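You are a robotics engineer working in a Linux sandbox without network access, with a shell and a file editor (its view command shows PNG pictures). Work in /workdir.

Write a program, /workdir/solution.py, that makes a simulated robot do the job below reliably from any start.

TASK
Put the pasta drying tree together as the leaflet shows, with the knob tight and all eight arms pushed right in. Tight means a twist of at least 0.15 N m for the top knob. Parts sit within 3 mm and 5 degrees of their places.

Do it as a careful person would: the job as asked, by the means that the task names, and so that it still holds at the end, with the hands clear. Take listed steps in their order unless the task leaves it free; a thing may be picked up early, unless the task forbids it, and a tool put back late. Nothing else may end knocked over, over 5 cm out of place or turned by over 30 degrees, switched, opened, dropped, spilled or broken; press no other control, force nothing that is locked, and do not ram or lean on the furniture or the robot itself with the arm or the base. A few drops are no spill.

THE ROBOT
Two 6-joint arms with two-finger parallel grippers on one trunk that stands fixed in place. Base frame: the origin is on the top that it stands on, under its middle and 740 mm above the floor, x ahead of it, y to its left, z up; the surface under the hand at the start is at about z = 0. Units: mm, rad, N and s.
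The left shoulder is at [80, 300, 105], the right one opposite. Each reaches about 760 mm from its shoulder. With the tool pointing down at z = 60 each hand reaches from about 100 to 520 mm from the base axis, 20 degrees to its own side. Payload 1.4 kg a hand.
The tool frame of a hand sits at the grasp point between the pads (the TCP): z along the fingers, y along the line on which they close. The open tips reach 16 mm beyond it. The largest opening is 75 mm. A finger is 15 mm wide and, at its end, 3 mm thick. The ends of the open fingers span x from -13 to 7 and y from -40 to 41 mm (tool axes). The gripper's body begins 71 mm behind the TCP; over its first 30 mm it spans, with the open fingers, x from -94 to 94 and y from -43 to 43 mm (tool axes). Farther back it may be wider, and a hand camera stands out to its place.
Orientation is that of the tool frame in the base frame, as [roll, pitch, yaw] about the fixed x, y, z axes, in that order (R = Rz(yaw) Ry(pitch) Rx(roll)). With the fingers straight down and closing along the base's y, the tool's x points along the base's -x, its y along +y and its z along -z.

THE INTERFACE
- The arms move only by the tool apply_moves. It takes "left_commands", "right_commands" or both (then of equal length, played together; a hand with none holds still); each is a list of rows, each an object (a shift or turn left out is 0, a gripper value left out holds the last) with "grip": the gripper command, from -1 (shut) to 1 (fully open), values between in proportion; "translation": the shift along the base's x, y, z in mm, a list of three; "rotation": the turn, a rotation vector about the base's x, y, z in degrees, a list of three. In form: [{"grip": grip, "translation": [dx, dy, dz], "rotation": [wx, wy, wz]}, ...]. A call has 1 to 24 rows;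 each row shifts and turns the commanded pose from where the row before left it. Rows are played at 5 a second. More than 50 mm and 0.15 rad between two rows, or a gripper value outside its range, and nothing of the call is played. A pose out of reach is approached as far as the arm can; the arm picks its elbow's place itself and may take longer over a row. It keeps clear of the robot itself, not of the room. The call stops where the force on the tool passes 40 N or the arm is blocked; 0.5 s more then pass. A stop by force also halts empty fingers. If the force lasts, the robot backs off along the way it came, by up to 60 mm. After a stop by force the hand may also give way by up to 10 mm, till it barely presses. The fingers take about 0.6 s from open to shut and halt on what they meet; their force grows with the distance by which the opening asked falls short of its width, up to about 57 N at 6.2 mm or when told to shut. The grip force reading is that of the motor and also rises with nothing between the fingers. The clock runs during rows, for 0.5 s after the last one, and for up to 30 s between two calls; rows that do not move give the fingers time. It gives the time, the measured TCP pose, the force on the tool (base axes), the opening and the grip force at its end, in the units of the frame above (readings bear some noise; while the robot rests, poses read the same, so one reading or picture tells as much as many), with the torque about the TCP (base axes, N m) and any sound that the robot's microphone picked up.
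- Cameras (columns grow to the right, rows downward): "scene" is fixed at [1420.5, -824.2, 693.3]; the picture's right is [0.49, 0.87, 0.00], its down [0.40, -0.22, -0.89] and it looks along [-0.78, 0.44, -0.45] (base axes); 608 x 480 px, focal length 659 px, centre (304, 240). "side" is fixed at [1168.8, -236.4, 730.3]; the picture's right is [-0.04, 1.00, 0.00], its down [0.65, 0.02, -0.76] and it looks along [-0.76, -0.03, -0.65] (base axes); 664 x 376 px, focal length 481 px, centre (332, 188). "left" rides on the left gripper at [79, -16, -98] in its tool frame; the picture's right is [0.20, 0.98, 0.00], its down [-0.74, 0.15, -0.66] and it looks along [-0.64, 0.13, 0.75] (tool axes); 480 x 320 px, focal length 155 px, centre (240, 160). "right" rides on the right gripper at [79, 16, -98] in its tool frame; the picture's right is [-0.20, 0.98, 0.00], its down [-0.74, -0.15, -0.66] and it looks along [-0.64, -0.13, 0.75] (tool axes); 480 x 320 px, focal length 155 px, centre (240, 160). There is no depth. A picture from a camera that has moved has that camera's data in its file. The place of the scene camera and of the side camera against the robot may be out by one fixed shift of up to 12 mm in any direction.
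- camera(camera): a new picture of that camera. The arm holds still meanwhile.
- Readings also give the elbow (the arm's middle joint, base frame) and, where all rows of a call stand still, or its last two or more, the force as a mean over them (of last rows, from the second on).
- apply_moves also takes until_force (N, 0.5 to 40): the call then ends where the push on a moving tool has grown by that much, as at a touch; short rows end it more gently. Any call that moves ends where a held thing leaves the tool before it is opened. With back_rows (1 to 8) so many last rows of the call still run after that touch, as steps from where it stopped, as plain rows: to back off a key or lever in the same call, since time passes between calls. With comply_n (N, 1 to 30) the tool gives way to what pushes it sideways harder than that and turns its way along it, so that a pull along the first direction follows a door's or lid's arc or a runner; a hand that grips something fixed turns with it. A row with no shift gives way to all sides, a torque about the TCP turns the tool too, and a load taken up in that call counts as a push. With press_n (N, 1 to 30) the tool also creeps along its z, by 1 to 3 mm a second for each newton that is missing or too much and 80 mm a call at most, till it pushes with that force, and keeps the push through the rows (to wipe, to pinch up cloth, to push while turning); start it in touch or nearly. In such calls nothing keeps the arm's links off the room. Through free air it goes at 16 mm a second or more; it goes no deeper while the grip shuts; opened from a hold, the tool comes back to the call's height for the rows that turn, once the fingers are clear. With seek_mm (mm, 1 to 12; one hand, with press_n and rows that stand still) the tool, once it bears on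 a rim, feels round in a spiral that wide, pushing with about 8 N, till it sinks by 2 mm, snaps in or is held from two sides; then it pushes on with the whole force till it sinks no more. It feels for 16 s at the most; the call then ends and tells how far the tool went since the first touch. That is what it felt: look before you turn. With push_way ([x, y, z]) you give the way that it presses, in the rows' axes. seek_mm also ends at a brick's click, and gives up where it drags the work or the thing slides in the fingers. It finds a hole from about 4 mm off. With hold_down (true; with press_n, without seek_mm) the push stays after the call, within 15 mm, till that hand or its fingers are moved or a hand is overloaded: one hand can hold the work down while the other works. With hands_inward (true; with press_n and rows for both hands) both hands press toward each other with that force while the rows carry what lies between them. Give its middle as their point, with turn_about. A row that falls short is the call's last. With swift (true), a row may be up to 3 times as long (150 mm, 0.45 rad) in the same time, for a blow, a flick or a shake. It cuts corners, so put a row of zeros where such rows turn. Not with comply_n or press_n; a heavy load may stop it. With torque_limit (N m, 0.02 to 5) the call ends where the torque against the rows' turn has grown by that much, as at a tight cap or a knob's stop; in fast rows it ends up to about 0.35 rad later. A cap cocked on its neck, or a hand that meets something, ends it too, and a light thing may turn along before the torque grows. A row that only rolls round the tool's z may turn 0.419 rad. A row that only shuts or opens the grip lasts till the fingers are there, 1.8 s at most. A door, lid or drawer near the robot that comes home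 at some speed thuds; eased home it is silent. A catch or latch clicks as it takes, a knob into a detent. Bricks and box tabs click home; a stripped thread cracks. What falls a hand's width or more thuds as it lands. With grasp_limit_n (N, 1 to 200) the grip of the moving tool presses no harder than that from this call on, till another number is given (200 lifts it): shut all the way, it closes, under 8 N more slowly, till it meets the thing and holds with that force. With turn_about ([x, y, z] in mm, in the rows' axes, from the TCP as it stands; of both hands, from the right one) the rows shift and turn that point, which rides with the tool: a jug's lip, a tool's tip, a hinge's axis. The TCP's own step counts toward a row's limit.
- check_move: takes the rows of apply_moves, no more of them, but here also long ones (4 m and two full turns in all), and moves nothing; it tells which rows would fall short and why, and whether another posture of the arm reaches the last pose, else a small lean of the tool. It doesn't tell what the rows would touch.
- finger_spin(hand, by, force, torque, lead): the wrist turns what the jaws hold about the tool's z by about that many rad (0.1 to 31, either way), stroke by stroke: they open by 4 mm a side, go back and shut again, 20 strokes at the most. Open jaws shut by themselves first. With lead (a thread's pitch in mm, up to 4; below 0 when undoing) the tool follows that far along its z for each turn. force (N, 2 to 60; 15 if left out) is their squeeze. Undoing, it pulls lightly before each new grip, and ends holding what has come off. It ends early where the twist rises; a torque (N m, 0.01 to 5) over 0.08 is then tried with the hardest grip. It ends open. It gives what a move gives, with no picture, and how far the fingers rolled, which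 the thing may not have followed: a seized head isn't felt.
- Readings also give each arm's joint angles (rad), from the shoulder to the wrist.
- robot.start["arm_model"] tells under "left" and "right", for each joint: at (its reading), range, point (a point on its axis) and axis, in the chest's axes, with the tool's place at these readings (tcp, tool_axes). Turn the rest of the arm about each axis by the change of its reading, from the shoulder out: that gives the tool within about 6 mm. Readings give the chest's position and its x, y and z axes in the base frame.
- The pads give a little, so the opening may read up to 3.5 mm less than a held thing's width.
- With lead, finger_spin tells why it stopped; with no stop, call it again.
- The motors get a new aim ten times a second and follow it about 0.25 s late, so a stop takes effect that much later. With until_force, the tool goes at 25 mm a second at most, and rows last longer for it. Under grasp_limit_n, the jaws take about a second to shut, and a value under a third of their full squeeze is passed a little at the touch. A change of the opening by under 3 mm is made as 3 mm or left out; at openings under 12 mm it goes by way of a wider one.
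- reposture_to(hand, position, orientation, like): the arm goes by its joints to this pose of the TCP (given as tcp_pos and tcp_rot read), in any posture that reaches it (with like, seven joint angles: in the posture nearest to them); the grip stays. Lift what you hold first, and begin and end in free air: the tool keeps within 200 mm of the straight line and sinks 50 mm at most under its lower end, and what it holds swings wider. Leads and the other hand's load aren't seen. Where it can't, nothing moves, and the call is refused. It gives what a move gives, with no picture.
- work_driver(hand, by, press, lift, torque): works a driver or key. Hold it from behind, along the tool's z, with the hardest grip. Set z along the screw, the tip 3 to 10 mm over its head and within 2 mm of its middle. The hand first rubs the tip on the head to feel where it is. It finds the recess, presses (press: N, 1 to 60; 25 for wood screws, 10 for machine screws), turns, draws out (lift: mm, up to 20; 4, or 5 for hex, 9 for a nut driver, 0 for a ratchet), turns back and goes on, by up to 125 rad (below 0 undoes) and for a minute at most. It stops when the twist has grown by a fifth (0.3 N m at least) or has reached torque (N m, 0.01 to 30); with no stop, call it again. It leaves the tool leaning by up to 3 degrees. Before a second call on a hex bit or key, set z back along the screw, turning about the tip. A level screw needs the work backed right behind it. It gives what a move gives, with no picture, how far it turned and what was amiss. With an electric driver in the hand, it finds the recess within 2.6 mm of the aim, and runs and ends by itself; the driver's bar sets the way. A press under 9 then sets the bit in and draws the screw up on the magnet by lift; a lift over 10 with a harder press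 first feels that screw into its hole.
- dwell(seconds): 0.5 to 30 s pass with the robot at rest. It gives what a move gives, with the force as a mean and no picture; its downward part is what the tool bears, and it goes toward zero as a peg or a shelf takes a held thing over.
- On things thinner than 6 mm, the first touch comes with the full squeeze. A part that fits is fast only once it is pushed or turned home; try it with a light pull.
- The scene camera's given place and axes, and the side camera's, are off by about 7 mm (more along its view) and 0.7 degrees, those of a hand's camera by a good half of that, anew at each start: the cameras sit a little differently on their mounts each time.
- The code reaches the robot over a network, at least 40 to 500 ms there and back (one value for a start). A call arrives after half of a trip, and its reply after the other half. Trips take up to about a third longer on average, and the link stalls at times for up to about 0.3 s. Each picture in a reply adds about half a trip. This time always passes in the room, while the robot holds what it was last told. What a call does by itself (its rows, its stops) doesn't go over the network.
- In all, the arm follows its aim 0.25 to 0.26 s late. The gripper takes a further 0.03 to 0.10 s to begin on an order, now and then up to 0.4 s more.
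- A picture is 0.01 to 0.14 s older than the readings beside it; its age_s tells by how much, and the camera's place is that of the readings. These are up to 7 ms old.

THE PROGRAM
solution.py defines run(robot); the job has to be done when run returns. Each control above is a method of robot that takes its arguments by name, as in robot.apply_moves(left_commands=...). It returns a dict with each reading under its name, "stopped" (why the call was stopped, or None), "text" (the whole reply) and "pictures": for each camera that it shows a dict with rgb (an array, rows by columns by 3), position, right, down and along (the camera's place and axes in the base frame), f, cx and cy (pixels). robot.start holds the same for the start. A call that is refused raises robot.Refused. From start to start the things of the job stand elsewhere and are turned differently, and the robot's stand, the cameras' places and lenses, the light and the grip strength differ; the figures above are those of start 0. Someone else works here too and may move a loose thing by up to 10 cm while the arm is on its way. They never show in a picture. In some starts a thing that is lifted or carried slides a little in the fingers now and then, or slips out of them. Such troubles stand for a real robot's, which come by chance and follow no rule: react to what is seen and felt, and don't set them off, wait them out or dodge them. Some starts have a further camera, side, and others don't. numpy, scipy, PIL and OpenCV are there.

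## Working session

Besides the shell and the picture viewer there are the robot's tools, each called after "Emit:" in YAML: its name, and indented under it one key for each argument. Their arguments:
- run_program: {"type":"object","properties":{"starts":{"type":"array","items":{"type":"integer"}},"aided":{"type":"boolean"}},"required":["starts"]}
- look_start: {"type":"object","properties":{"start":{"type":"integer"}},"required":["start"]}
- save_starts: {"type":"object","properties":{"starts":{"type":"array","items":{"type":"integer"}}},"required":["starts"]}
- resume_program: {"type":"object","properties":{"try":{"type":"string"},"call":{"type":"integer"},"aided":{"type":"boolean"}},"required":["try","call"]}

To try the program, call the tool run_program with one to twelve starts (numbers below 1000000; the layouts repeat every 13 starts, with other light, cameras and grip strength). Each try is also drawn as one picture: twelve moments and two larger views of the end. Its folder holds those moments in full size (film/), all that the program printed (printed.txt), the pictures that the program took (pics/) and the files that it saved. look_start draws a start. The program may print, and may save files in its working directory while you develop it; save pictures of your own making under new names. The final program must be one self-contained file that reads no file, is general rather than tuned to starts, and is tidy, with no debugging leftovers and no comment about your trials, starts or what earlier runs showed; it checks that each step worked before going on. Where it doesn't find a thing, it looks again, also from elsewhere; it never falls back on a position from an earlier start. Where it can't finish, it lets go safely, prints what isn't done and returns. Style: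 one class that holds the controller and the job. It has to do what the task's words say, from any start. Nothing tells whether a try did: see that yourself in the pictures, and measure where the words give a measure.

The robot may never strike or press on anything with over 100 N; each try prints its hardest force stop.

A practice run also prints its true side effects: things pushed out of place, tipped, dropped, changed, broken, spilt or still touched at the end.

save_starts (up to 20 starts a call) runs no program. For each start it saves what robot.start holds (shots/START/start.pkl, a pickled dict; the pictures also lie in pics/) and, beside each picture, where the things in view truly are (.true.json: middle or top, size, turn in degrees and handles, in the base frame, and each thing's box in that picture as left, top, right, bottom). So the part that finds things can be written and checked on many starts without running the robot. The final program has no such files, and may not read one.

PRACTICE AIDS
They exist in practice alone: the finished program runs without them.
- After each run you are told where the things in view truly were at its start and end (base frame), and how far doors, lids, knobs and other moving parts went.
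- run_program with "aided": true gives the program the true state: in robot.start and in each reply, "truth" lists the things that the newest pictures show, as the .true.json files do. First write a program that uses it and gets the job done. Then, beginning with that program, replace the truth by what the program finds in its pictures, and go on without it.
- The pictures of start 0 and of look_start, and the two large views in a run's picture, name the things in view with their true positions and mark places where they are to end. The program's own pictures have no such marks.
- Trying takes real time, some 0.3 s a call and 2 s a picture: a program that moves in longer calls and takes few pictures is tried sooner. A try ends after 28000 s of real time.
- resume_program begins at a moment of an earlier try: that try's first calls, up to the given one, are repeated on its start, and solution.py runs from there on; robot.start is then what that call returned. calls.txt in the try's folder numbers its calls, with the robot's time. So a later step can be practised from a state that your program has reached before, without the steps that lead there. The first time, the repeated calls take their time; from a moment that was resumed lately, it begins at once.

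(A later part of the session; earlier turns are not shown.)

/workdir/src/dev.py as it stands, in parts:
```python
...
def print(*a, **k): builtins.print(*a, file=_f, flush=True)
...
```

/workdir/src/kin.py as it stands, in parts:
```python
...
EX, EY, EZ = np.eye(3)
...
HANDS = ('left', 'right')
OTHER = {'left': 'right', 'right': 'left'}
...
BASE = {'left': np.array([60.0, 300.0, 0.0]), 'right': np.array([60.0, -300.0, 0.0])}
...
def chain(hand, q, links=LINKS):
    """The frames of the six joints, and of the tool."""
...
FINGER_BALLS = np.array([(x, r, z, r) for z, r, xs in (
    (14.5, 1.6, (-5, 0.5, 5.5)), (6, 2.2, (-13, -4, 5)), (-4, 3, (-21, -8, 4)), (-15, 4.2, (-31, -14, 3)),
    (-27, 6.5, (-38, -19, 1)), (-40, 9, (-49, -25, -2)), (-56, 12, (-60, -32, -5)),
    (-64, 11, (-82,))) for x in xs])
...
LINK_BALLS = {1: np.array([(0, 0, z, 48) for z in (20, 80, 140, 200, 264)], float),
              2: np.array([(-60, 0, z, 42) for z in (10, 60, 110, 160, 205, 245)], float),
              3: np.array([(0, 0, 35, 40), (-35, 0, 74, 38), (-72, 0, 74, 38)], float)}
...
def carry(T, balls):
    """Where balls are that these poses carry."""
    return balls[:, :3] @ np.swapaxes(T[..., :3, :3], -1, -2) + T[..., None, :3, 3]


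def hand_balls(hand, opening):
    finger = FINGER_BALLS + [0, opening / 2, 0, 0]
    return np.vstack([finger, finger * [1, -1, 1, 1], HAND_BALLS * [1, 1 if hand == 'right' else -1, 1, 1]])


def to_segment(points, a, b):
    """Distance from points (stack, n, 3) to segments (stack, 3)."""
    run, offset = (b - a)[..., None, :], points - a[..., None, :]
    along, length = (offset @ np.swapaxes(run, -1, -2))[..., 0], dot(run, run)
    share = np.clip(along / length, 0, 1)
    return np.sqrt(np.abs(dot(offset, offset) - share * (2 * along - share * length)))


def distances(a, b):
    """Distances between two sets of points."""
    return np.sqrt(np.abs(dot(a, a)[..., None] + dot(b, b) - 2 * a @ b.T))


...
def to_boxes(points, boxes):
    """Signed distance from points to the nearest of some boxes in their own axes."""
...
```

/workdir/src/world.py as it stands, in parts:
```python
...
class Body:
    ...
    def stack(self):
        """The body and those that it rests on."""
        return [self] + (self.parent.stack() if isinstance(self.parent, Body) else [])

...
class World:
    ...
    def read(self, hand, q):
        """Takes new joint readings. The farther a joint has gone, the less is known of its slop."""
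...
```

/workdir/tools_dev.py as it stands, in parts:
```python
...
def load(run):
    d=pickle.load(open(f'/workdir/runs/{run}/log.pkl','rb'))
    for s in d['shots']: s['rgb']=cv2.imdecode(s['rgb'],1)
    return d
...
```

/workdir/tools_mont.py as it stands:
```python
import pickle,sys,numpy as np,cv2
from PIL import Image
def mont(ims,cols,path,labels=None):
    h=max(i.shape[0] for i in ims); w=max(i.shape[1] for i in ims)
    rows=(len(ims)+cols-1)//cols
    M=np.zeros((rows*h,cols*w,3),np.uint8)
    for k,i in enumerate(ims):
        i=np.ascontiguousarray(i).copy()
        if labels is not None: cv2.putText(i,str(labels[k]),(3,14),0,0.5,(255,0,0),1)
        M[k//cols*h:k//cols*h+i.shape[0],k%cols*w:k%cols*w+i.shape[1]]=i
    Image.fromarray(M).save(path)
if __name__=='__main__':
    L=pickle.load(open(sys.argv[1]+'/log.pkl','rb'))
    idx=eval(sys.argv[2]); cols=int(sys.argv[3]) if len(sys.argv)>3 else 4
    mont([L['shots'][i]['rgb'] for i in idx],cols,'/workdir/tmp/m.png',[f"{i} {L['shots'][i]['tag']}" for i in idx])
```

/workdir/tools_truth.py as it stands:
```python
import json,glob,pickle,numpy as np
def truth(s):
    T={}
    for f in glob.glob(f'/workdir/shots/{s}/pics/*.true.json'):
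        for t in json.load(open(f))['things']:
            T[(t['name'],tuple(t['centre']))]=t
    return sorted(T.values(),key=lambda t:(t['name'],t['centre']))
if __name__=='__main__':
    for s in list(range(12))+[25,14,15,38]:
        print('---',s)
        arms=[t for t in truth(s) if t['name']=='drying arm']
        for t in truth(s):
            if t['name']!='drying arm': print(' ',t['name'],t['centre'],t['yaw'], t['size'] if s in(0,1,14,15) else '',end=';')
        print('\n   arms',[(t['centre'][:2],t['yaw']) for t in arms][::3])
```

```bash
cd /workdir; cat src/knob.py src/arms.py src/dev.py
```

```text
    # ------------------------------------------------------------ the knob

    KNOB_HOME, KNOB_GAPE, STEP = 292, 56, 5 * DEG
    KNOB_GRASPS = shift(z=22) @ ry(np.pi - np.arange(50, 95, 10) * DEG)
    TIGHT, DRAG = 0.25, 0.10  # N m: the twist aimed for, and the least that the wrists' friction adds to its reading

    def arc(self, hand, axis, grasps):
        """The tool poses, in clockwise order, of the grasp that can go farthest round an upright axis."""
        count = round(2 * np.pi / self.STEP)
        tools = axis @ rz(-circle(count))[:, None] @ grasps
        flat, scene = tools.reshape(-1, 4, 4), self.room.scene([self.world.part['knob']])
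        cost = self.strain(hand, np.array([flat, moved(flat, 22 * EZ)]), self.KNOB_GAPE, scene)
        runs = np.zeros((2 * count, len(grasps)), int)
        for i, row in enumerate(np.tile(cost.reshape(count, -1) < max(4, cost.min() + 3), (2, 1))):
            runs[i] = (runs[i - 1] + 1) * row
        end, best = np.unravel_index(runs.argmax(), runs.shape)
        return tools[np.arange(end - min(runs.max(), 26) + 1, end + 1) % count, best]

    def start_knob(self):
        """Sets the knob on its stud and gives it a first turn."""
        world, joint = self.world, self.JOINTS['knob']
        knob, post = world.part['knob'], world.part['post']
        self.locate(post)
        top = world.place(post) @ joint.seat
        hand = self.fetch(knob, top, 22 * EZ)
        arc = self.arc(hand, top, inv(knob.pose)[None])
        ends = np.array([arc @ shift(z=-self.BACK)])
        arc = arc[:1 + np.flatnonzero(np.isfinite(self.strain(hand, ends, self.KNOB_GAPE, None))).max(initial=-1)][-13:]
        self.say('first turn', len(arc)) #D
        if len(arc) < 5:
            self.working = hand, ik(hand, self.twin(hand, top, 22 * EZ) @ inv(knob.pose))
            raise Failure("the knob can't be turned as it is held")
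        seats = inv(world.place(post)) @ arc @ knob.pose
        cameras = self.mate(hand, joint, seats[0])
        with suppress(Failure):
            self.slide(hand, *(world.place(post) @ moved(seats[1:], -2 * EZ) @ inv(knob.pose)))
        self.seat(knob, joint, cameras)

    def brace(self, hand, reserved):
        """Holds the post still, clear of reserved balls."""
        world, post = self.world, self.world.part['post']
        poses, _, costs = post.shape.grasps
        grasps = (post.shape.symmetries[:, None] @ poses).reshape(-1, 4, 4)
        tools = world.place(post) @ grasps
        cost = np.tile(costs, 4) + self.fitness(hand, tools, 0.1 * EZ, 28, self.room.scene([post]))
        fit = np.isfinite(cost)
        if not fit.any():
            raise NoWay(f"the {hand} hand can't hold the post")
        cost[fit] += 20 * ramp(self.room.clearance(hand, ik(hand, tools[fit]), 50, None, others=[reserved]), 45, 10)
        self.say('brace', hand, cost.min()) #D
        self.take(hand, post, grasps[cost.argmin()], 28, 50, 40)
        self.bracing = hand

    def tighten(self):
        """Screws the knob down with one hand while the other holds the post."""
        world, knob = self.world, self.world.part['knob']
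        self.locate(knob)
        arcs = {hand: self.arc(hand, world.place(knob), self.KNOB_GRASPS) for hand in HANDS}
        hand = max(HANDS, key=lambda hand: len(arcs[hand]) - 6 * len(self.room.shunned[hand]))
        self.say('TIGHTEN', hand, {h: len(a) for h, a in arcs.items()}) #D
        if len(arcs[hand]) < 6:
            raise Failure('there is no way to turn the knob')
        arc, middle = inv(world.place(knob)) @ arcs[hand], len(arcs[hand]) // 2
        entries = np.array([moved(arc[middle] @ shift(z=-back), up * EZ) for back, up in ((30, 30), (0, 40), (50, 0))])
        entry = entries[self.strain(hand, world.place(knob) @ entries[None], 75, self.room.scene()).argmin()]
        self.grip(hand, self.KNOB_GAPE)
        self.park(hand)
        self.brace(OTHER[hand], self.arm_at(hand, arcs[hand][::3]))
        try:
            self.travel(hand, world.place(knob) @ entry, world.place(knob) @ arc[middle])
            world.jog(knob)
            self.expect(knob, hand)
            try:
                self.slide(hand, *(world.place(knob) @ np.array([entry, *arc[middle::-1]])))
                self.screw(hand, arc)
            finally:
                self.grip(hand, self.KNOB_GAPE)
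                at = gap(world.place(knob) @ arc, world.place(hand))[1].argmin()
                way = arc[np.linspace(at, middle, abs(at - middle) + 1).astype(int)]
                self.back_out(hand, *(world.place(knob) @ np.array([*way, entry])))
        finally:
            self.bracing = None
            self.release(OTHER[hand], 50)
            world.jog(knob)
        self.tight = True

    def screw(self, hand, arc):
        """Turns the knob stroke by stroke, from the arc's start, until both wrists feel that it is tight."""
        world, knob = self.world, self.world.part['knob']
        drags, hard = [self.DRAG], 0
        for _ in range(round(10 * 2 * np.pi / self.STEP / (len(arc) - 1))):
            world.jog(knob, 0.5)
            world.loosen(knob, sigmas((0, 0, 0.1), 0))
            self.expect(knob, hand)
            if gap(world.place(hand), world.place(knob) @ arc[0])[0] > 2.5:
                self.settle(hand, world.place(knob) @ arc[0])
            self.say(' stroke', untwist(inv(world.place(knob) @ arc[0]) @ world.place(hand)) * U, knob.pose[:3, 3], self.true('knob')) #D
            if not 29 < self.grip(hand, 0, 45 if hard < 2 else 200) < 37:
                raise Failure('the fingers missed the knob')
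            down = knob.pose[2, 3] < self.KNOB_HOME + 1.8
            for stretch in np.array_split(arc[1:], len(arc) // 6 if down or hard else 1):
                self.slide(hand, *(world.place(knob) @ stretch), pace=30)
                reading = (self.reply[hand + '_moment'][2] - self.reply[OTHER[hand] + '_moment'][2]) / 2
                twist_ = reading - max(self.DRAG, np.median(drags))
                self.say('   twist %.2f' % twist_, self.reply[hand + '_moment'][2], self.reply[OTHER[hand] + '_moment'][2], self.reply[hand + '_ft_force']) #D
                if (down or hard > 1) and twist_ > (self.TIGHT if hard < 5 else 0.7 * self.TIGHT):
                    return
            self.grip(hand, self.KNOB_GAPE)
            if twist_ > 0.1:
                hard += 1
            else:
                drags.append(reading)
            knob.pose[2, 3] = max(knob.pose[2, 3] - (len(arc) - 1) * self.STEP / (2 * np.pi), self.KNOB_HOME - 0.3)
            self.slide(hand, *(world.place(knob) @ arc[-2::-1]), pace=40)
        raise Failure("the knob doesn't get tight")

    # ------------------------------------------------------------ the arms of the tree

    SOCKETS = rz(circle(4)) @ shift(29, 0, 13) @ ry(np.pi / 2)  # at the mouth, with z outward and x downward
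    DEPTH = 17

    def mouth(self, socket):
        return self.world.place(self.world.part[socket[0]]) @ self.SOCKETS[socket[1]]

    def aim_at(self, socket):
        """The pose of a dowel that is right in a socket, and the way out of there."""
        mouth = self.mouth(socket)
        return mouth @ shift(z=85 - self.DEPTH), 40 * mouth[:3, 2]

    def pair(self):
        """The dowel and the socket to take next, such that those left over suit one another too."""
        world = self.world
        sockets = [socket for socket, dowel in self.arms.items() if not dowel]
        due = [socket for socket in sockets if socket[0] == sockets[0][0]]
        for hand, dowel in self.held.items():
            if dowel:
                return dowel, min(due, key=lambda socket: self.twins(hand, *self.aim_at(socket))[1].min())
        dowels = [dowel for dowel in world.dowels if not dowel.fitted]
        for dowel in dowels:
            self.locate(dowel)
        starts = [self.rates_here(dowel) for dowel in dowels]
        goals = [self.rates(dowels[0], *self.aim_at(socket)) for socket in sockets]
        cost = np.minimum([[self.choose(dowels[0], start, goal)[0] for start in starts] for goal in goals], 40)
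        under = ramp(np.array([norm((world.place(dowel) - self.site)[:2, 3]) for dowel in dowels]), 350, 150)
        chosen = linear_sum_assignment(cost + 6 * np.outer([socket not in due for socket in sockets], under))[1]
        i = max(range(len(due)), key=lambda i: (cost[i, chosen[i]] < 40) * (cost[i, chosen[i]] + 6 * under[chosen[i]]))
        self.say('PAIR', [(s[0][0] + str(s[1]), world.dowels.index(dowels[j]), round(cost[k, j], 1)) for k, (s, j) in enumerate(zip(sockets, chosen))], i) #D
        return dowels[chosen[i]], sockets[i]

    def add_arm(self):
        self.locate(self.world.part['post'])
        dowel, socket = self.pair()
        self.plant(self.fetch(dowel, *self.aim_at(socket)), socket)

    def plant(self, hand, socket):
        """Pushes the held dowel into a socket, following the tree as it gives way, until it goes no deeper."""
        world, dowel, hub = self.world, self.held[hand], self.world.part[socket[0]]
        mouth = self.mouth(socket)
        seat = inv(mouth) @ self.twin(hand, *self.aim_at(socket))
        tip, lift = apply(inv(seat), -self.DEPTH * EZ), 0.6

        def tool(depth):
            return self.mouth(socket) @ moved(seat, (-lift * (depth < 9), 0, self.DEPTH - depth)) @ inv(dowel.pose)

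        def offset():
            """How far the dowel's tip is above, beside and inside the mouth."""
            return apply(inv(self.mouth(socket)) @ world.place(dowel), tip) * [-1, 1, -1]

        def push():
            start, goal, before = self.mouth(socket), tool(5), 0
            for _ in range(8):
                self.slide(hand, blend(world.place(hand), goal, np.array(0.45)))
                self.settle(hand, goal, learning=0.8)
                world.jog(hub, 0.9)
                world.jog(dowel, 0.4)
                seen = self.look(*cameras)
                depth, given = offset()[2], -(inv(start) @ self.mouth(socket))[2, 3]
                self.say('  pushed', offset(), 'given %.1f' % given, dowel in seen, hub in seen, self.truth_in(hub, self.SOCKETS[socket[1]])) #D
                short = self.DEPTH - depth
                if (short < 0.7 and given > 2) or (short < 2 and depth - before < 1 and given > 6):
                    return True
                if given > 20:
                    break
                goal, before = tool(depth + np.clip(13 - given, 1, 6)), depth
            return False

        planned = tool(-30)
        self.travel(hand, planned, tool(25))
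        self.examine(hand)
        across = unit(np.cross(world.place(world.cameras[hand])[:3, 3] - mouth[:3, 3], mouth[:3, 2]))
        cameras = self.watch(hand, apply(mouth, np.outer((2, 14, 40), EZ)),
                             [tool(-30), tool(25), tool(20) @ shift(z=-self.BACK)], 110,
                             lambda away: 3 * (away @ across) ** 2 - 3 * (away @ mouth[:3, 2] - 0.45) ** 2)
        self.expect(hub, *cameras)
        self.say('PLANT', hand, socket, cameras, offset(), ik(hand, tool(0)) / DEG) #D
        if gap(planned, tool(-30))[0] > 25 or gap(planned, tool(-30))[1] > 15 * DEG:
            raise Failure('the tree has moved')
        try:
            self.slide(hand, tool(-24), tool(-8))
            for _ in range(3):
                self.settle(hand, tool(-8), 2, apply(dowel.pose, tip), 0.5)
                self.look(*cameras)
                self.say('  before', offset()) #D
                if norm(offset()[:2] - (lift, 0)) < 1.5:
                    break
            sag = self.sag[hand].copy()
            home = push()
            self.sag[hand] = sag
            if not home:
                raise Failure("an arm doesn't go in")
        except Failure:
            self.back_out(hand, tool(-30))
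            world.jog(hub)
            raise
        pivot = self.SOCKETS[socket[1]] @ shift(z=-8)
        world.reset(dowel, hub, pivot @ ry(3 * DEG) @ shift(z=93 - self.DEPTH), sigmas((0.2, 0.2, 1.5), 0.1),
                    scatter(sigmas((0, 0, 0.3), (0.3, 0.3, 0)), shift(z=-76)))
        world.loosen(dowel, sigmas(0, (1, 1, 0)), world.place(hub) @ pivot)
        self.release(hand, self.gape(12, mouth[:3, 2]))
        world.jog(hub)
        self.expect(dowel, *cameras)
        self.say('PLANTED', socket, '%.1f' % self.depth(socket, dowel), self.truth_in(hub, self.SOCKETS[socket[1]])) #D
        self.arms[socket], dowel.fitted, self.checked = dowel, True, False

    def depth(self, socket, dowel):
        return -(inv(self.mouth(socket)) @ self.world.place(dowel) @ shift(z=-85))[2, 3]

    def check_arms(self):
        """Looks at each arm once more; one that is gone or has crept out has to be put in again."""
        world = self.world
        for dowel in self.arms.values():
            world.loosen(dowel, sigmas((0, 0, 2.5), 0))
        seen = Counter()
        for socket, dowel in self.arms.items():
            for _ in range(2):
                if seen[dowel] < 2:
                    seen.update(self.look_at(apply(self.mouth(socket), 70 * EZ), 170, 300))
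        for socket, dowel in self.arms.items():
            self.say('CHECK', socket, seen[dowel], dowel.misses, '%.1f' % self.depth(socket, dowel), self.truth_in(world.part[socket[0]], self.SOCKETS[socket[1]])) #D
            gone = not seen[dowel] and dowel.misses > 1
            if gone or self.depth(socket, dowel) < self.DEPTH - 3:
                self.arms[socket], dowel.fitted = None, False
            if gone:
                world.lose(dowel)
        self.checked = True

    # ------------------------------------------------------------ the job

    def todo(self):
        """The steps that aren't done yet, in the leaflet's order."""
        part = self.world.part
        steps = [('look over the table', self.explored, self.explore),
                 ('lay the lower foot', part['lower foot'].fitted, self.lay_foot)]
        steps += [(f'fit the {name}', part[name].fitted, self.start_knob if name == 'knob' else partial(self.fit, name))
                  for name in self.JOINTS]
        steps += [('tighten the knob', self.tight, self.tighten)]
        steps += [(f'push in arm {i + 1}', i < sum(map(bool, self.arms.values())), self.add_arm) for i in range(8)]
        steps += [('check the arms', self.checked, self.check_arms)]
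        return [(name, step) for name, done, step in steps if not done]

    def recover(self):
        """Gets the arms out of the way after a failure, and takes a fresh look."""
        world = self.world
        if self.working:
            self.room.shunned[self.working[0]].append(self.working[1])
        self.call('dwell', seconds=1)
        with suppress(Failure):
            self.check_holds()
        if self.explored:
            for hand in HANDS:
                with suppress(Failure):
                    self.park(hand)
            self.look(*world.cameras)

    def finish(self):
        """Puts down what is still held and draws both arms back."""
        for hand in HANDS if self.explored else ():
            for _ in range(3):
                with suppress(Failure):
                    if self.held[hand]:
                        self.put(hand, self.spots(self.held[hand], 300))
                    self.park(hand)
                    break

    def assemble(self):
        tries, failure = Counter(), None
        while (todo := self.todo()) and tries[todo[0][0]] < self.TRIES:
            name, step = todo[0]
            tries[name] += 1
            self.say('STEP', name, tries[name]) #D
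            try:
                if failure:
                    self.recover()
                self.working = None
                step()
                self.room.forgive()
                failure = None
            except Failure as error:
                failure = error
                self.say('FAILURE', error) #D
        self.finish()
        if todo:
            print(f"Not done: {', '.join(name for name, _ in todo)}." + (f' At the last try {failure}.' * bool(failure)))


def run(robot):
    Assembler(robot).assemble()


import builtins, pickle, time, os, sys, traceback, copy
_f = open('log.txt', 'w')
np.set_printoptions(precision=2, suppress=True, linewidth=200, legacy='1.25')
def print(*a, **k): builtins.print(*a, file=_f, flush=True)
U = np.array([1, 1, 1, 57.3, 57.3, 57.3])
NAMES={'lower cross foot':'lower foot','upper cross foot':'upper foot','pasta tree post':'post','pale hub':'pale hub','dark hub':'dark hub','spacer collar':'collar','top knob':'knob','drying arm':'dowel'}

class Spy:
    """logs all calls"""
    def __init__(self, robot):
        self.robot = robot; self.start = robot.start; self.log = []; self.shots = []; self.plays = []; self.n = 0; self.truth = robot.start.get('truth'); self.owner = None; self.Refused = robot.Refused; self.t = 0; self.wall = 0
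    def __getattr__(self, name):
        if name.startswith('__'): raise AttributeError(name)
        def f(**kw):
            t0 = time.time(); r = getattr(self.robot, name)(**kw); self.n += 1; self.wall += time.time() - t0
            if r.get('truth'): self.truth = r['truth']
            self.t = r.get('time', self.t)
            self.log.append((self.n, name, {k: v for k, v in r.items() if k not in ('pictures', 'text')}))
            extra = [l for l in r['text'].split('\n') if l and not l.startswith(('left_', 'right_', 'time', 'chest', 'taken', 'every row')) and 'joints allow' not in l]
            if r.get('stopped') or (extra and name != 'camera'): print('  |', self.n, name, r.get('stopped'), extra)
            if name == 'camera':
                w = self.owner.world; p = r['pictures'][kw['camera']]
                self.shots.append(dict(p, rgb=cv2.imencode('.jpg', np.asarray(p['rgb'])[..., ::-1], [1, 93])[1], cam=kw['camera'], n=self.n, joints=dict(w.joints), opening=dict(w.opening), truth=r.get('truth')))
            return r
        return f

class DevPickler(pickle.Pickler):
    def persistent_id(self, o):
        if isinstance(o, type) and globals().get(o.__name__) is o and o.__name__ in ('Shape', 'Body', 'World', 'Room', 'Picture', 'Spy', 'Dev'): return o.__name__
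    def reducer_override(self, o):
        if type(o).__name__ in ('Shape', 'Body', 'World', 'Room', 'Picture'): return object.__new__, (type(o),), o.__dict__
        return NotImplemented
class DevUnpickler(pickle.Unpickler):
    def persistent_load(self, n): return globals()[n]

class Dev(Assembler):
    def __init__(self, robot):
        spy = Spy(robot); super().__init__(spy); spy.owner = self; self.t0 = time.time(); self.c0 = time.process_time()
    def say(self, *a):
        print('[%d #%d t=%.0f]' % (self.robot.n, len(self.robot.shots), self.robot.t), *a)
        if a[0] == 'STEP' and self.explored: self.checkpoint(self.robot.n)
    def noted(self, c, s):
        W = self.world; shot = self.robot.shots[-1]
        shot['camera'] = W.place(W.cameras[c]); shot['parts'] = [(p.name, W.place(p), p in s, W.fits.get(p)) for p in W.parts]
        for e in W.events: self.say('   event', c, *e)
        return s
    def look(self, *cameras):
        return set().union(*[self.noted(c, Assembler.look(self, c)) for c in cameras])
    def chart(self, c):
        return self.noted(c, super().chart(c))
    def checkpoint(self, tag):
        state = {k: v for k, v in self.__dict__.items() if k not in ('robot', 'reply', 't0', 'c0')}
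        R = self.room; keep = R.views, R.space; R.dev = None; R.views, R.space = [(*v[:4], cv2.imencode('.png', v[4])[1]) for v in R.views], None
        G = {p.shape: p.shape.grasps for p in self.world.bodies if p.shape}
        for s in G: s.grasps = None
        with open(f'ck_{tag}.pkl', 'wb') as f: DevPickler(f).dump((state, self.robot.n))
        R.views, R.space = keep
        for s in G: s.grasps = G[s]
    def restore(self, path):
        fresh = self.world; state, n = DevUnpickler(open(path, 'rb')).load(); self.__dict__.update(state); self.robot.n = n
        for a, b in zip(self.world.bodies, fresh.bodies): a.shape = b.shape
        self.room.set_heights(self.room.heights); self.room.views = [(*v[:4], cv2.imdecode(v[4], 0)) for v in self.room.views]
    def save(self):
        self.say('END wall %.0f robot %.0f cpu %.0f' % (time.time() - self.t0, self.robot.wall, time.process_time() - self.c0))
        pickle.dump({'log': self.robot.log, 'shots': self.robot.shots, 'start': self.robot.start}, open('log.pkl', 'wb'))
    def true(self, name):
        return [(t['centre'], t['yaw'], t.get('tilt')) for t in self.robot.truth or () if NAMES.get(t['name']) == name]
    def truth_in(self, hub, socket):
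        h = [t for t in self.robot.truth or () if NAMES.get(t['name']) == hub.name]
        if not h: return ''
        c = np.array(h[0]['centre']); e = (self.world.place(hub) @ socket @ shift(z=70))[:3, 3]
        t = min((t for t in self.robot.truth if t['name'] == 'drying arm'), key=lambda t: norm(np.array(t['centre']) - e), default=None)
        return t and 'TRUE %.1f tilt %s' % (114 - norm(np.array(t['centre']) - c), t['tilt'])

RESUME = None
def run(robot):
    d = Dev(robot)
    try:
        if RESUME: d.restore(RESUME)
        d.assemble()
    except Exception:
        print(traceback.format_exc())
    finally:
        d.save()
```

```bash
cd /workdir; cat tmp/selfa.py; cat src/x6.py; cat sm; cat lg
```

```text
exec(open('/workdir/tools_dev.py').read())
import re,glob
D=[x for f in glob.glob('/workdir/runs/035_*/self.pkl') for x in pickle.load(open(f,'rb'))]
B=[];F=[];cnt=Counter()
for hand,kind,q,qos,text in D:
    if OTHER[hand]+' hand would' in text and kind>2:
        mo=re.search(OTHER[hand]+r' hand would fall short: row (\d+)',text)
        if int(mo.group(1))<12: cnt['other early']+=1; continue
    m=re.search(hand+r' hand would fall short: row (\d+).*?\(row \d+: (.*?); short by ([\d.]+) mm and ([\d.]+) rad',text)
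    qo=qos[-1]
    if not m:
        cnt[kind>2,'ok' if 'short' not in text and 'REFUSED' not in text else text[:40]]+=1
        if 'short' not in text and 'REFUSED' not in text: F+=[(hand,x,qo) for x in q[12:]]
        continue
    k=int(m.group(1))-1; why=m.group(2); cnt[kind>2,why[:36],k>10]+=1
    if k>10 and 'meet' in why:
        far,turn=gap(fk(hand,q[k-1]),fk(hand,q[k])); sh=max(float(m.group(3))/far,0) if far>turn*150 else float(m.group(4))/turn
        if sh<=1.3: B.append((hand,q[k]+(q[k-1]-q[k])*min(sh,1),qo,why,q[k],q[k-1])); F+=[(hand,x,qo) for x in q[10:k]]
for k,v in cnt.most_common(16): print(k,v)
print(len(B),len(F)); pickle.dump((B,F),open('/workdir/tmp/selfd.pkl','wb'))
print([t for *_,t in D if 'other arm' in t][3])

import pickle, time
def balls(hand, q, opening=75):
    frames = chain(hand, q)
    groups = [(frames[6], hand_balls(hand, opening))] + [(frames[i], b) for i, b in LINK_BALLS.items()]
    return frames, np.concatenate([carry(T, b) for T, b in groups], -2), np.concatenate([b[:, 3] for _, b in groups])
def own(hand, q):
    frames, c, r = balls(hand, q)
    return Room.own_room(hand, frames, c, r, len(hand_balls(hand, 75)))
def cross(hand, q, qo):
    _, c, r = balls(hand, q); _, co, ro = balls(OTHER[hand], qo)
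    return (distances(c, co) - r[:, None] - ro).min((1, 2))
def run(robot):
    rng = np.random.default_rng(int(abs(robot.start['left_tcp_pos'][0] * 1000 + robot.start['right_tcp_pos'][1] * 77)))
    q0 = {h: ik(h, read_pose(robot.start, h)) for h in HANDS}; out = []; t0 = time.time()
    def sample(hand, centre, spread, n=3000):
        p = centre + spread * rng.standard_normal((n, 3)); p[:, 2] = np.abs(p[:, 2])
        T = moved(rz(rng.uniform(0, 6.3, n)) @ ry(np.pi - rng.uniform(0, 1.9, n) * rng.uniform(0.3, 1, n)) @ rz(rng.uniform(0, 6.3, n)), p)
        q = ik(hand, T); return q[(leeway(q) > 0.12) & (q[:, 2] > 0.6)]
    def rows(hand, q):
        P = fk(hand, np.vstack([q0[hand], q])); turns = rotvec(P[1:] @ inv(P[:-1])) / DEG
        return [{'translation': s.tolist(), 'rotation': t.tolist()} for s, t in zip(np.diff(P[:, :3, 3], axis=0), turns)]
    while len(out) < 1800 and time.time() - t0 < 700:
        hand = HANDS[rng.integers(2)]; o = OTHER[hand]; kind = rng.integers(5)
        qo = q0[o]
        if kind < 3:
            Q = sample(hand, [np.array([0, 0, 20.]), np.array([0, 0, 20.]), BASE[hand]][kind], np.array([110, 130, [30, 200, 120][kind]]), 600)
            f = lambda q: np.minimum(own(hand, q), cross(hand, q, qo) - 30)
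        else:
            Qo = sample(o, np.array([320, -90, 230.]), np.array([110, 110, 100]), 100)
            if not len(Qo): continue
            qo = Qo[0]
            if own(o, np.linspace(q0[o], qo, 10)).min() < 30: continue
            Q = sample(hand, np.array([320, -90, 230.]), np.array([110, 110, 100]), 300)
            f = lambda q: np.minimum(own(hand, q) - 10, cross(hand, q, qo))
        if not len(Q): continue
        c = f(Q); bad = Q[(c < 5) & (c > -25)]
        if not len(bad): continue
        goal = bad[0]
        S = goal + rng.standard_normal((60, 6)) * [.2, .2, .25, .3, .3, .4]; S = S[leeway(S) > 0.12]
        if not len(S): continue
        S = S[f(S) > 45]
        for s in S[:4]:
            lead = np.linspace(q0[hand], s, 11)[1:]
            if f(lead).min() > 32: break
        else: continue
        q = np.vstack([lead, np.linspace(s, goal, 15)[1:]]); qos = np.vstack([np.linspace(q0[o], qo, 8)[1:], np.tile(qo, (17, 1))])
        kw = {hand + '_commands': rows(hand, q)}
        if kind > 2: kw[o + '_commands'] = rows(o, qos)
        try: text = robot.check_move(**kw)['text']
        except robot.Refused as e: text = 'REFUSED ' + str(e)
        out.append((hand, kind, q, qos, text))
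    pickle.dump(out, open('self.pkl', 'wb')); print(len(out), time.time() - t0)
#!/bin/bash
# sm RUNNUMBER [starts] : failures and other notable lines
n=$1; shift
for d in $(if [ $# = 0 ]; then ls -d /workdir/runs/${n}_start* | sort -V; else for s in "$@"; do echo /workdir/runs/${n}_start$s; done; fi); do
echo "=== $(basename $d) $(grep -o 'END.*' $d/log.txt)"; awk '/STEP/{st=$0; sub(/.*STEP /,"",st)} /FAILURE|  \| |Error|Not done|event.*found/{ if ($0 ~ /event/ && st ~ /look over/) next; print st " :: " $0}' $d/log.txt | sed 's/  */ /g; s/np.float64//g' | cut -c1-${W:-170} | uniq | head -${N:-14}
done
#!/bin/bash
# lg run [from] : compact log
cut -c1-${W:-200} /workdir/runs/$1/log.txt | sed 's/  */ /g; s/np.float64//g' | grep -v '^ *\(File\|~\|self\|\^\|Traceback\)' | tail -n +${2:-1}
```

```bash
cd /workdir; cat tools_dev.py | head -40; cat > tmp/selfb.py <<'E'
exec(open('/workdir/tools_dev.py').read())
B,F=pickle.load(open('/workdir/tmp/selfd.pkl','rb'))
print(Counter(b[3] for b in B))
def balls(hand, q, opening=75):
    frames = chain(hand, q)
    groups = [(frames[6], hand_balls(hand, opening))] + [(frames[i], b) for i, b in LINK_BALLS.items()]
    return frames, np.concatenate([carry(T, b) for T, b in groups], -2), np.concatenate([b[:, 3] for _, b in groups])
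nf=2*len(FINGER_BALLS); names=['finger']*nf+['plate']*12+['motor']*3+['camarm']*4+['cam']+['upper']*5+['fore']*6+['wrist']*3
for hand in HANDS:
  S=[b for b in B if b[0]==hand and 'body' in b[3]]
  q=np.array([b[1] for b in S]); frames,c,r=balls(hand,q); carried=len(hand_balls(hand,75)); base=BASE[hand]; front=c[:,:carried]
  pad=lambda a: np.pad(a,((0,0),(0,len(r)-a.shape[1])),constant_values=999)
  R={'trunk':to_segment(c, 0 * EZ, 68 * EZ) - 43 - r,'pole':to_segment(c, 25 * EX, np.array([-213.0, 0, 700])) - 28 - r,
   'base':pad(to_segment(front, base, base + 87 * EZ) - 69 - r[:carried]),'upper':pad(to_segment(front, frames[1][:, :3, 3], frames[2][:, :3, 3]) - 35 - r[:carried]),
   'bplate':pad(to_boxes(front - base, np.array([[(0, 0, 0), (35, 100, 20)]])) - 10 - r[:carried]),
   'obase':to_segment(c, BASE[OTHER[hand]], BASE[OTHER[hand]] + 87 * EZ) - 69 - r}
  A=np.stack(list(R.values()),1); d=A.reshape(len(q),-1); k=d.argmin(1); keys=list(R)
  G={}
  for i in range(len(q)): G.setdefault((keys[k[i]//len(r)],names[k[i]%len(r)]),[]).append(d[i,k[i]])
  print(hand)
  for g in sorted(G): print('  ',g,len(G[g]),np.percentile(G[g],[2,10,50,90,98,100]).round(0))
  S=[b for b in B if b[0]==hand and 'other' in b[3]]
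  G={}
  for b in S:
    _,c,r=balls(hand,b[1]); _,co,ro=balls(OTHER[hand],b[2]); d=distances(c,co)-r[:,None]-ro; i,j=np.unravel_index(d.argmin(),d.shape)
    G.setdefault(tuple(sorted((names[i],names[j]))),[]).append(d.min())
  for g in sorted(G):
    if len(G[g])>4: print('  X',g,len(G[g]),np.percentile(G[g],[2,10,50,90,98,100]).round(0))
E
./py tmp/selfb.py
```

```text
import pickle,time,sys
import numpy as np
U=np.array([1,1,1,57.3,57.3,57.3])
for _f in ('kin','shapes','picture','finder','world','room'): exec(compile(open(f'/workdir/src/{_f}.py').read(),f'/workdir/src/{_f}.py','exec'))
from tools_mont import mont
from tools_truth import truth
np.set_printoptions(precision=2,suppress=True,linewidth=200)
NAMES={'lower cross foot':'lower foot','upper cross foot':'upper foot','pasta tree post':'post','pale hub':'pale hub','dark hub':'dark hub','spacer collar':'collar','top knob':'knob','drying arm':'dowel'}
def true_pose(t):
    c=np.array(t['centre']);R=rz(t['yaw']*DEG)
    if t['name']=='pasta tree post': R=R@rx(-np.pi/2); return moved(R,c-150*R[:3,2])
    if t['name']=='drying arm': return moved(R@rx(np.pi/2),c)
    return moved(R,[c[0],c[1],0])
def overlay(W,name,pic,rgb,k=2,seen=()):
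    im=cv2.resize(np.asarray(rgb),None,fx=k,fy=k,interpolation=cv2.INTER_CUBIC); back=inv(W.place(W.cameras[name]))
    for p in W.parts:
        if not len(p.shape.edges): continue
        X=back@W.place(p); o=Outline(pic,p.shape,X,W.screen(name,[p]))
        if len(o.points):
            for u in o.at(X)[0]: cv2.circle(im,tuple(np.round((u+.5)*k-.5).astype(int)),1,(0,0,255) if p in seen else (255,0,0),-1)
    return im
def load(run):
    d=pickle.load(open(f'/workdir/runs/{run}/log.pkl','rb'))
    for s in d['shots']: s['rgb']=cv2.imdecode(s['rgb'],1)
    return d
def replay(W,s):
    for h in HANDS: W.read(h,s['joints'][h]); W.opening[h]=s['opening'][h]
    return W.develop(s['cam'],s)
def showmap(R,T=()):
    im=np.zeros(R.CELLS+(3,),np.uint8); im[R.table>-5]=(60,140,60); h=R.heights; im[h>0]=np.clip(np.stack([80+h*.6,h*.3,h*.3],-1),0,255)[h>0]
    im=cv2.resize(im,None,fx=2,fy=2,interpolation=cv2.INTER_NEAREST)
    for t in T:
        c=(np.array(t['centre'][:2])-R.CORNER[:2])/5
        if t['name']=='leaflet': cv2.polylines(im,[np.int32((apply(rz(t['yaw']*DEG),[(210,96,0),(-210,96,0),(-210,-96,0),(210,-96,0)])[:,:2]/5+c)[:,::-1])],True,(255,255,255))
        else: cv2.circle(im,(int(c[1]),int(c[0])),3,(255,255,0),-1)
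    return im[::-1,::-1]
def errors(W,T0):
    """position error of each part against the truth"""
    out=[]
    for t in T0:
Counter({"the arm would meet the robot's body": 3276, 'the arm would meet the other arm': 1446})
left
   ('base', 'cam') 131 [-9. -7. -1.  7. 12. 15.]
   ('base', 'finger') 229 [-11.  -3.   5.  14.  25.  29.]
   ('base', 'motor') 1 [6. 6. 6. 6. 6. 6.]
   ('base', 'plate') 5 [-14. -12.   9.  15.  18.  18.]
   ('bplate', 'cam') 15 [-11.  -9.  -2.  15.  17.  17.]
   ('bplate', 'finger') 269 [-15.  -8.   6.  21.  29.  30.]
   ('bplate', 'motor') 1 [-15. -15. -15. -15. -15. -15.]
   ('bplate', 'plate') 1 [5. 5. 5. 5. 5. 5.]
   ('obase', 'cam') 5 [ 7. 10. 25. 33. 36. 37.]
   ('obase', 'finger') 40 [-28. -12.  21.  39.  46.  48.]
   ('obase', 'wrist') 15 [-15.  -7.  13.  28.  30.  31.]
   ('pole', 'cam') 98 [-17. -13.  -8.  -2.   8.  20.]
   ('pole', 'camarm') 14 [-24. -20. -14.  -1.  -1.  -1.]
   ('pole', 'finger') 233 [-7. -4. -0.  5. 12. 26.]
   ('pole', 'fore') 27 [-15. -13.  -7.   5.  10.  10.]
   ('pole', 'motor') 12 [-8. -7. -2.  2.  3.  4.]
   ('pole', 'plate') 27 [-9. -4. -0.  7. 12. 12.]
   ('pole', 'wrist') 52 [-16. -13.  -6.   3.  25.  26.]
   ('trunk', 'cam') 53 [-15. -13.  -4.  16.  24.  25.]
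   ('trunk', 'camarm') 2 [-17. -17. -12.  -7.  -7.  -6.]
   ('trunk', 'finger') 293 [-9. -6.  2. 11. 16. 31.]
   ('trunk', 'fore') 2 [5. 5. 6. 8. 8. 8.]
   ('trunk', 'motor') 1 [11. 11. 11. 11. 11. 11.]
   ('trunk', 'plate') 26 [-6. -5.  6. 14. 15. 15.]
   ('trunk', 'wrist') 2 [-12. -10.  -4.   3.   4.   5.]
   ('upper', 'cam') 77 [-8. -6.  3.  9. 14. 17.]
  X ('cam', 'finger') 14 [-19. -18.  -8.   7.   9.   9.]
  X ('cam', 'fore') 33 [-8. -4.  3. 22. 31. 32.]
  X ('cam', 'motor') 12 [-32. -29. -12.  -3.  -2.  -2.]
  X ('cam', 'plate') 9 [-26. -22.  -7.   0.   1.   1.]
  X ('cam', 'wrist') 46 [-14. -12.  -4.   4.   8.  13.]
  X ('camarm', 'finger') 9 [-9. -7. -5.  9. 10. 10.]
  X ('finger', 'finger') 13 [-17. -13.  -7.   2.  10.  12.]
  X ('finger', 'fore') 186 [-2.  1.  9. 18. 39. 50.]
  X ('finger', 'motor') 25 [-24. -18.   0.   6.  11.  14.]
  X ('finger', 'plate') 35 [-18. -15. -10.   7.  13.  18.]
  X ('finger', 'upper') 17 [-5. -3. 11. 33. 37. 37.]
  X ('finger', 'wrist') 243 [-10.  -5.   2.  11.  15.  18.]
  X ('fore', 'fore') 6 [-2. -0.  3. 17. 28. 31.]
  X ('fore', 'plate') 7 [-5. -0. 10. 17. 17. 17.]
  X ('fore', 'wrist') 45 [-13.  -8.   2.  25.  43.  49.]
  X ('motor', 'wrist') 5 [-12. -11.  -1.   1.   1.   1.]
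  X ('plate', 'plate') 10 [-23. -23. -17.  -7.   2.   5.]
  X ('plate', 'wrist') 27 [-8. -6. -1.  6. 11. 13.]
  X ('upper', 'wrist') 17 [-11.  -9.   3.  15.  22.  23.]
  X ('wrist', 'wrist') 23 [-18. -15.  -6.   5.   8.   8.]
right
   ('base', 'cam') 144 [-16. -11.  -2.   6.  13.  22.]
   ('base', 'camarm') 1 [9. 9. 9. 9. 9. 9.]
   ('base', 'finger') 268 [-11.  -2.   5.  13.  25.  32.]
   ('base', 'plate') 3 [-7. -5.  4. 18. 21. 22.]
   ('bplate', 'cam') 9 [-31. -17.   5.  14.  18.  19.]
   ('bplate', 'finger') 252 [-20. -10.   5.  19.  25.  34.]
   ('bplate', 'plate') 2 [-12. -12. -10.  -9.  -9.  -9.]
   ('obase', 'cam') 2 [-6. -4.  4. 12. 14. 14.]
   ('obase', 'finger') 47 [-16.  -4.  21.  41.  44.  44.]
   ('obase', 'plate') 3 [35. 35. 37. 47. 49. 49.]
   ('obase', 'wrist') 23 [-6. -1. 12. 33. 34. 35.]
   ('pole', 'cam') 123 [-14. -11.  -8.   1.  10.  74.]
   ('pole', 'camarm') 7 [-20. -15.  -7.   6.   7.   7.]
   ('pole', 'finger') 236 [-8. -5.  0.  6. 14. 66.]
   ('pole', 'fore') 13 [-14. -11.  -1.   4.  18.  22.]
   ('pole', 'motor') 9 [-8. -7. -3.  0.  1.  1.]
   ('pole', 'plate') 26 [-13.  -6.   1.   5.   6.   7.]
   ('pole', 'wrist') 28 [-17. -14.  -7.   0.  23.  48.]
   ('trunk', 'cam') 47 [-15. -12.  -8.   6.  13.  15.]
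   ('trunk', 'camarm') 2 [ 4.  5.  9. 13. 14. 14.]
   ('trunk', 'finger') 284 [-9. -4.  3. 12. 17. 35.]
   ('trunk', 'fore') 1 [29. 29. 29. 29. 29. 29.]
   ('trunk', 'motor') 2 [-3. -3. -3. -2. -2. -2.]
   ('trunk', 'plate') 16 [-15.  -5.  11.  14.  15.  15.]
   ('trunk', 'wrist') 6 [-13. -11.  -2.  10.  16.  17.]
   ('upper', 'cam') 91 [-7. -3.  2.  6. 12. 14.]
  X ('cam', 'camarm') 5 [-16. -16.  -3.   2.   3.   4.]
  X ('cam', 'finger') 16 [-21. -17. -12.  -1.   4.   5.]
  X ('cam', 'fore') 22 [-8. -2.  1. 13. 25. 30.]
  X ('cam', 'wrist') 52 [-16. -12.  -5.   5.   7.   7.]
  X ('camarm', 'finger') 8 [-12. -12.  -6.   5.   6.   6.]
  X ('finger', 'finger') 25 [-18. -16. -10.   2.   4.   5.]
  X ('finger', 'fore') 134 [-5. -0.  8. 17. 39. 47.]
  X ('finger', 'motor') 20 [-25. -21.  -0.   9.  12.  13.]
  X ('finger', 'plate') 35 [-23. -21. -10.   2.   9.   9.]
  X ('finger', 'upper') 13 [-4.  3. 22. 45. 46. 46.]
  X ('finger', 'wrist') 192 [-9. -5.  3. 11. 14. 18.]
  X ('fore', 'fore') 5 [ 4.  4.  5. 13. 17. 18.]
  X ('fore', 'plate') 7 [ 4.  6. 14. 28. 36. 38.]
  X ('fore', 'wrist') 40 [-14.  -7.   4.  32.  37.  39.]
  X ('motor', 'wrist') 7 [-13. -12.  -3.   4.  10.  11.]
  X ('plate', 'plate') 6 [-19. -17.  -6.   0.   1.   1.]
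  X ('plate', 'wrist') 17 [-15. -11.  -1.   4.   5.   5.]
  X ('upper', 'wrist') 9 [-14.  -9.  -1.  16.  19.  20.]
  X ('wrist', 'wrist') 21 [-18. -16.  -7.   4.   7.   9.]
```

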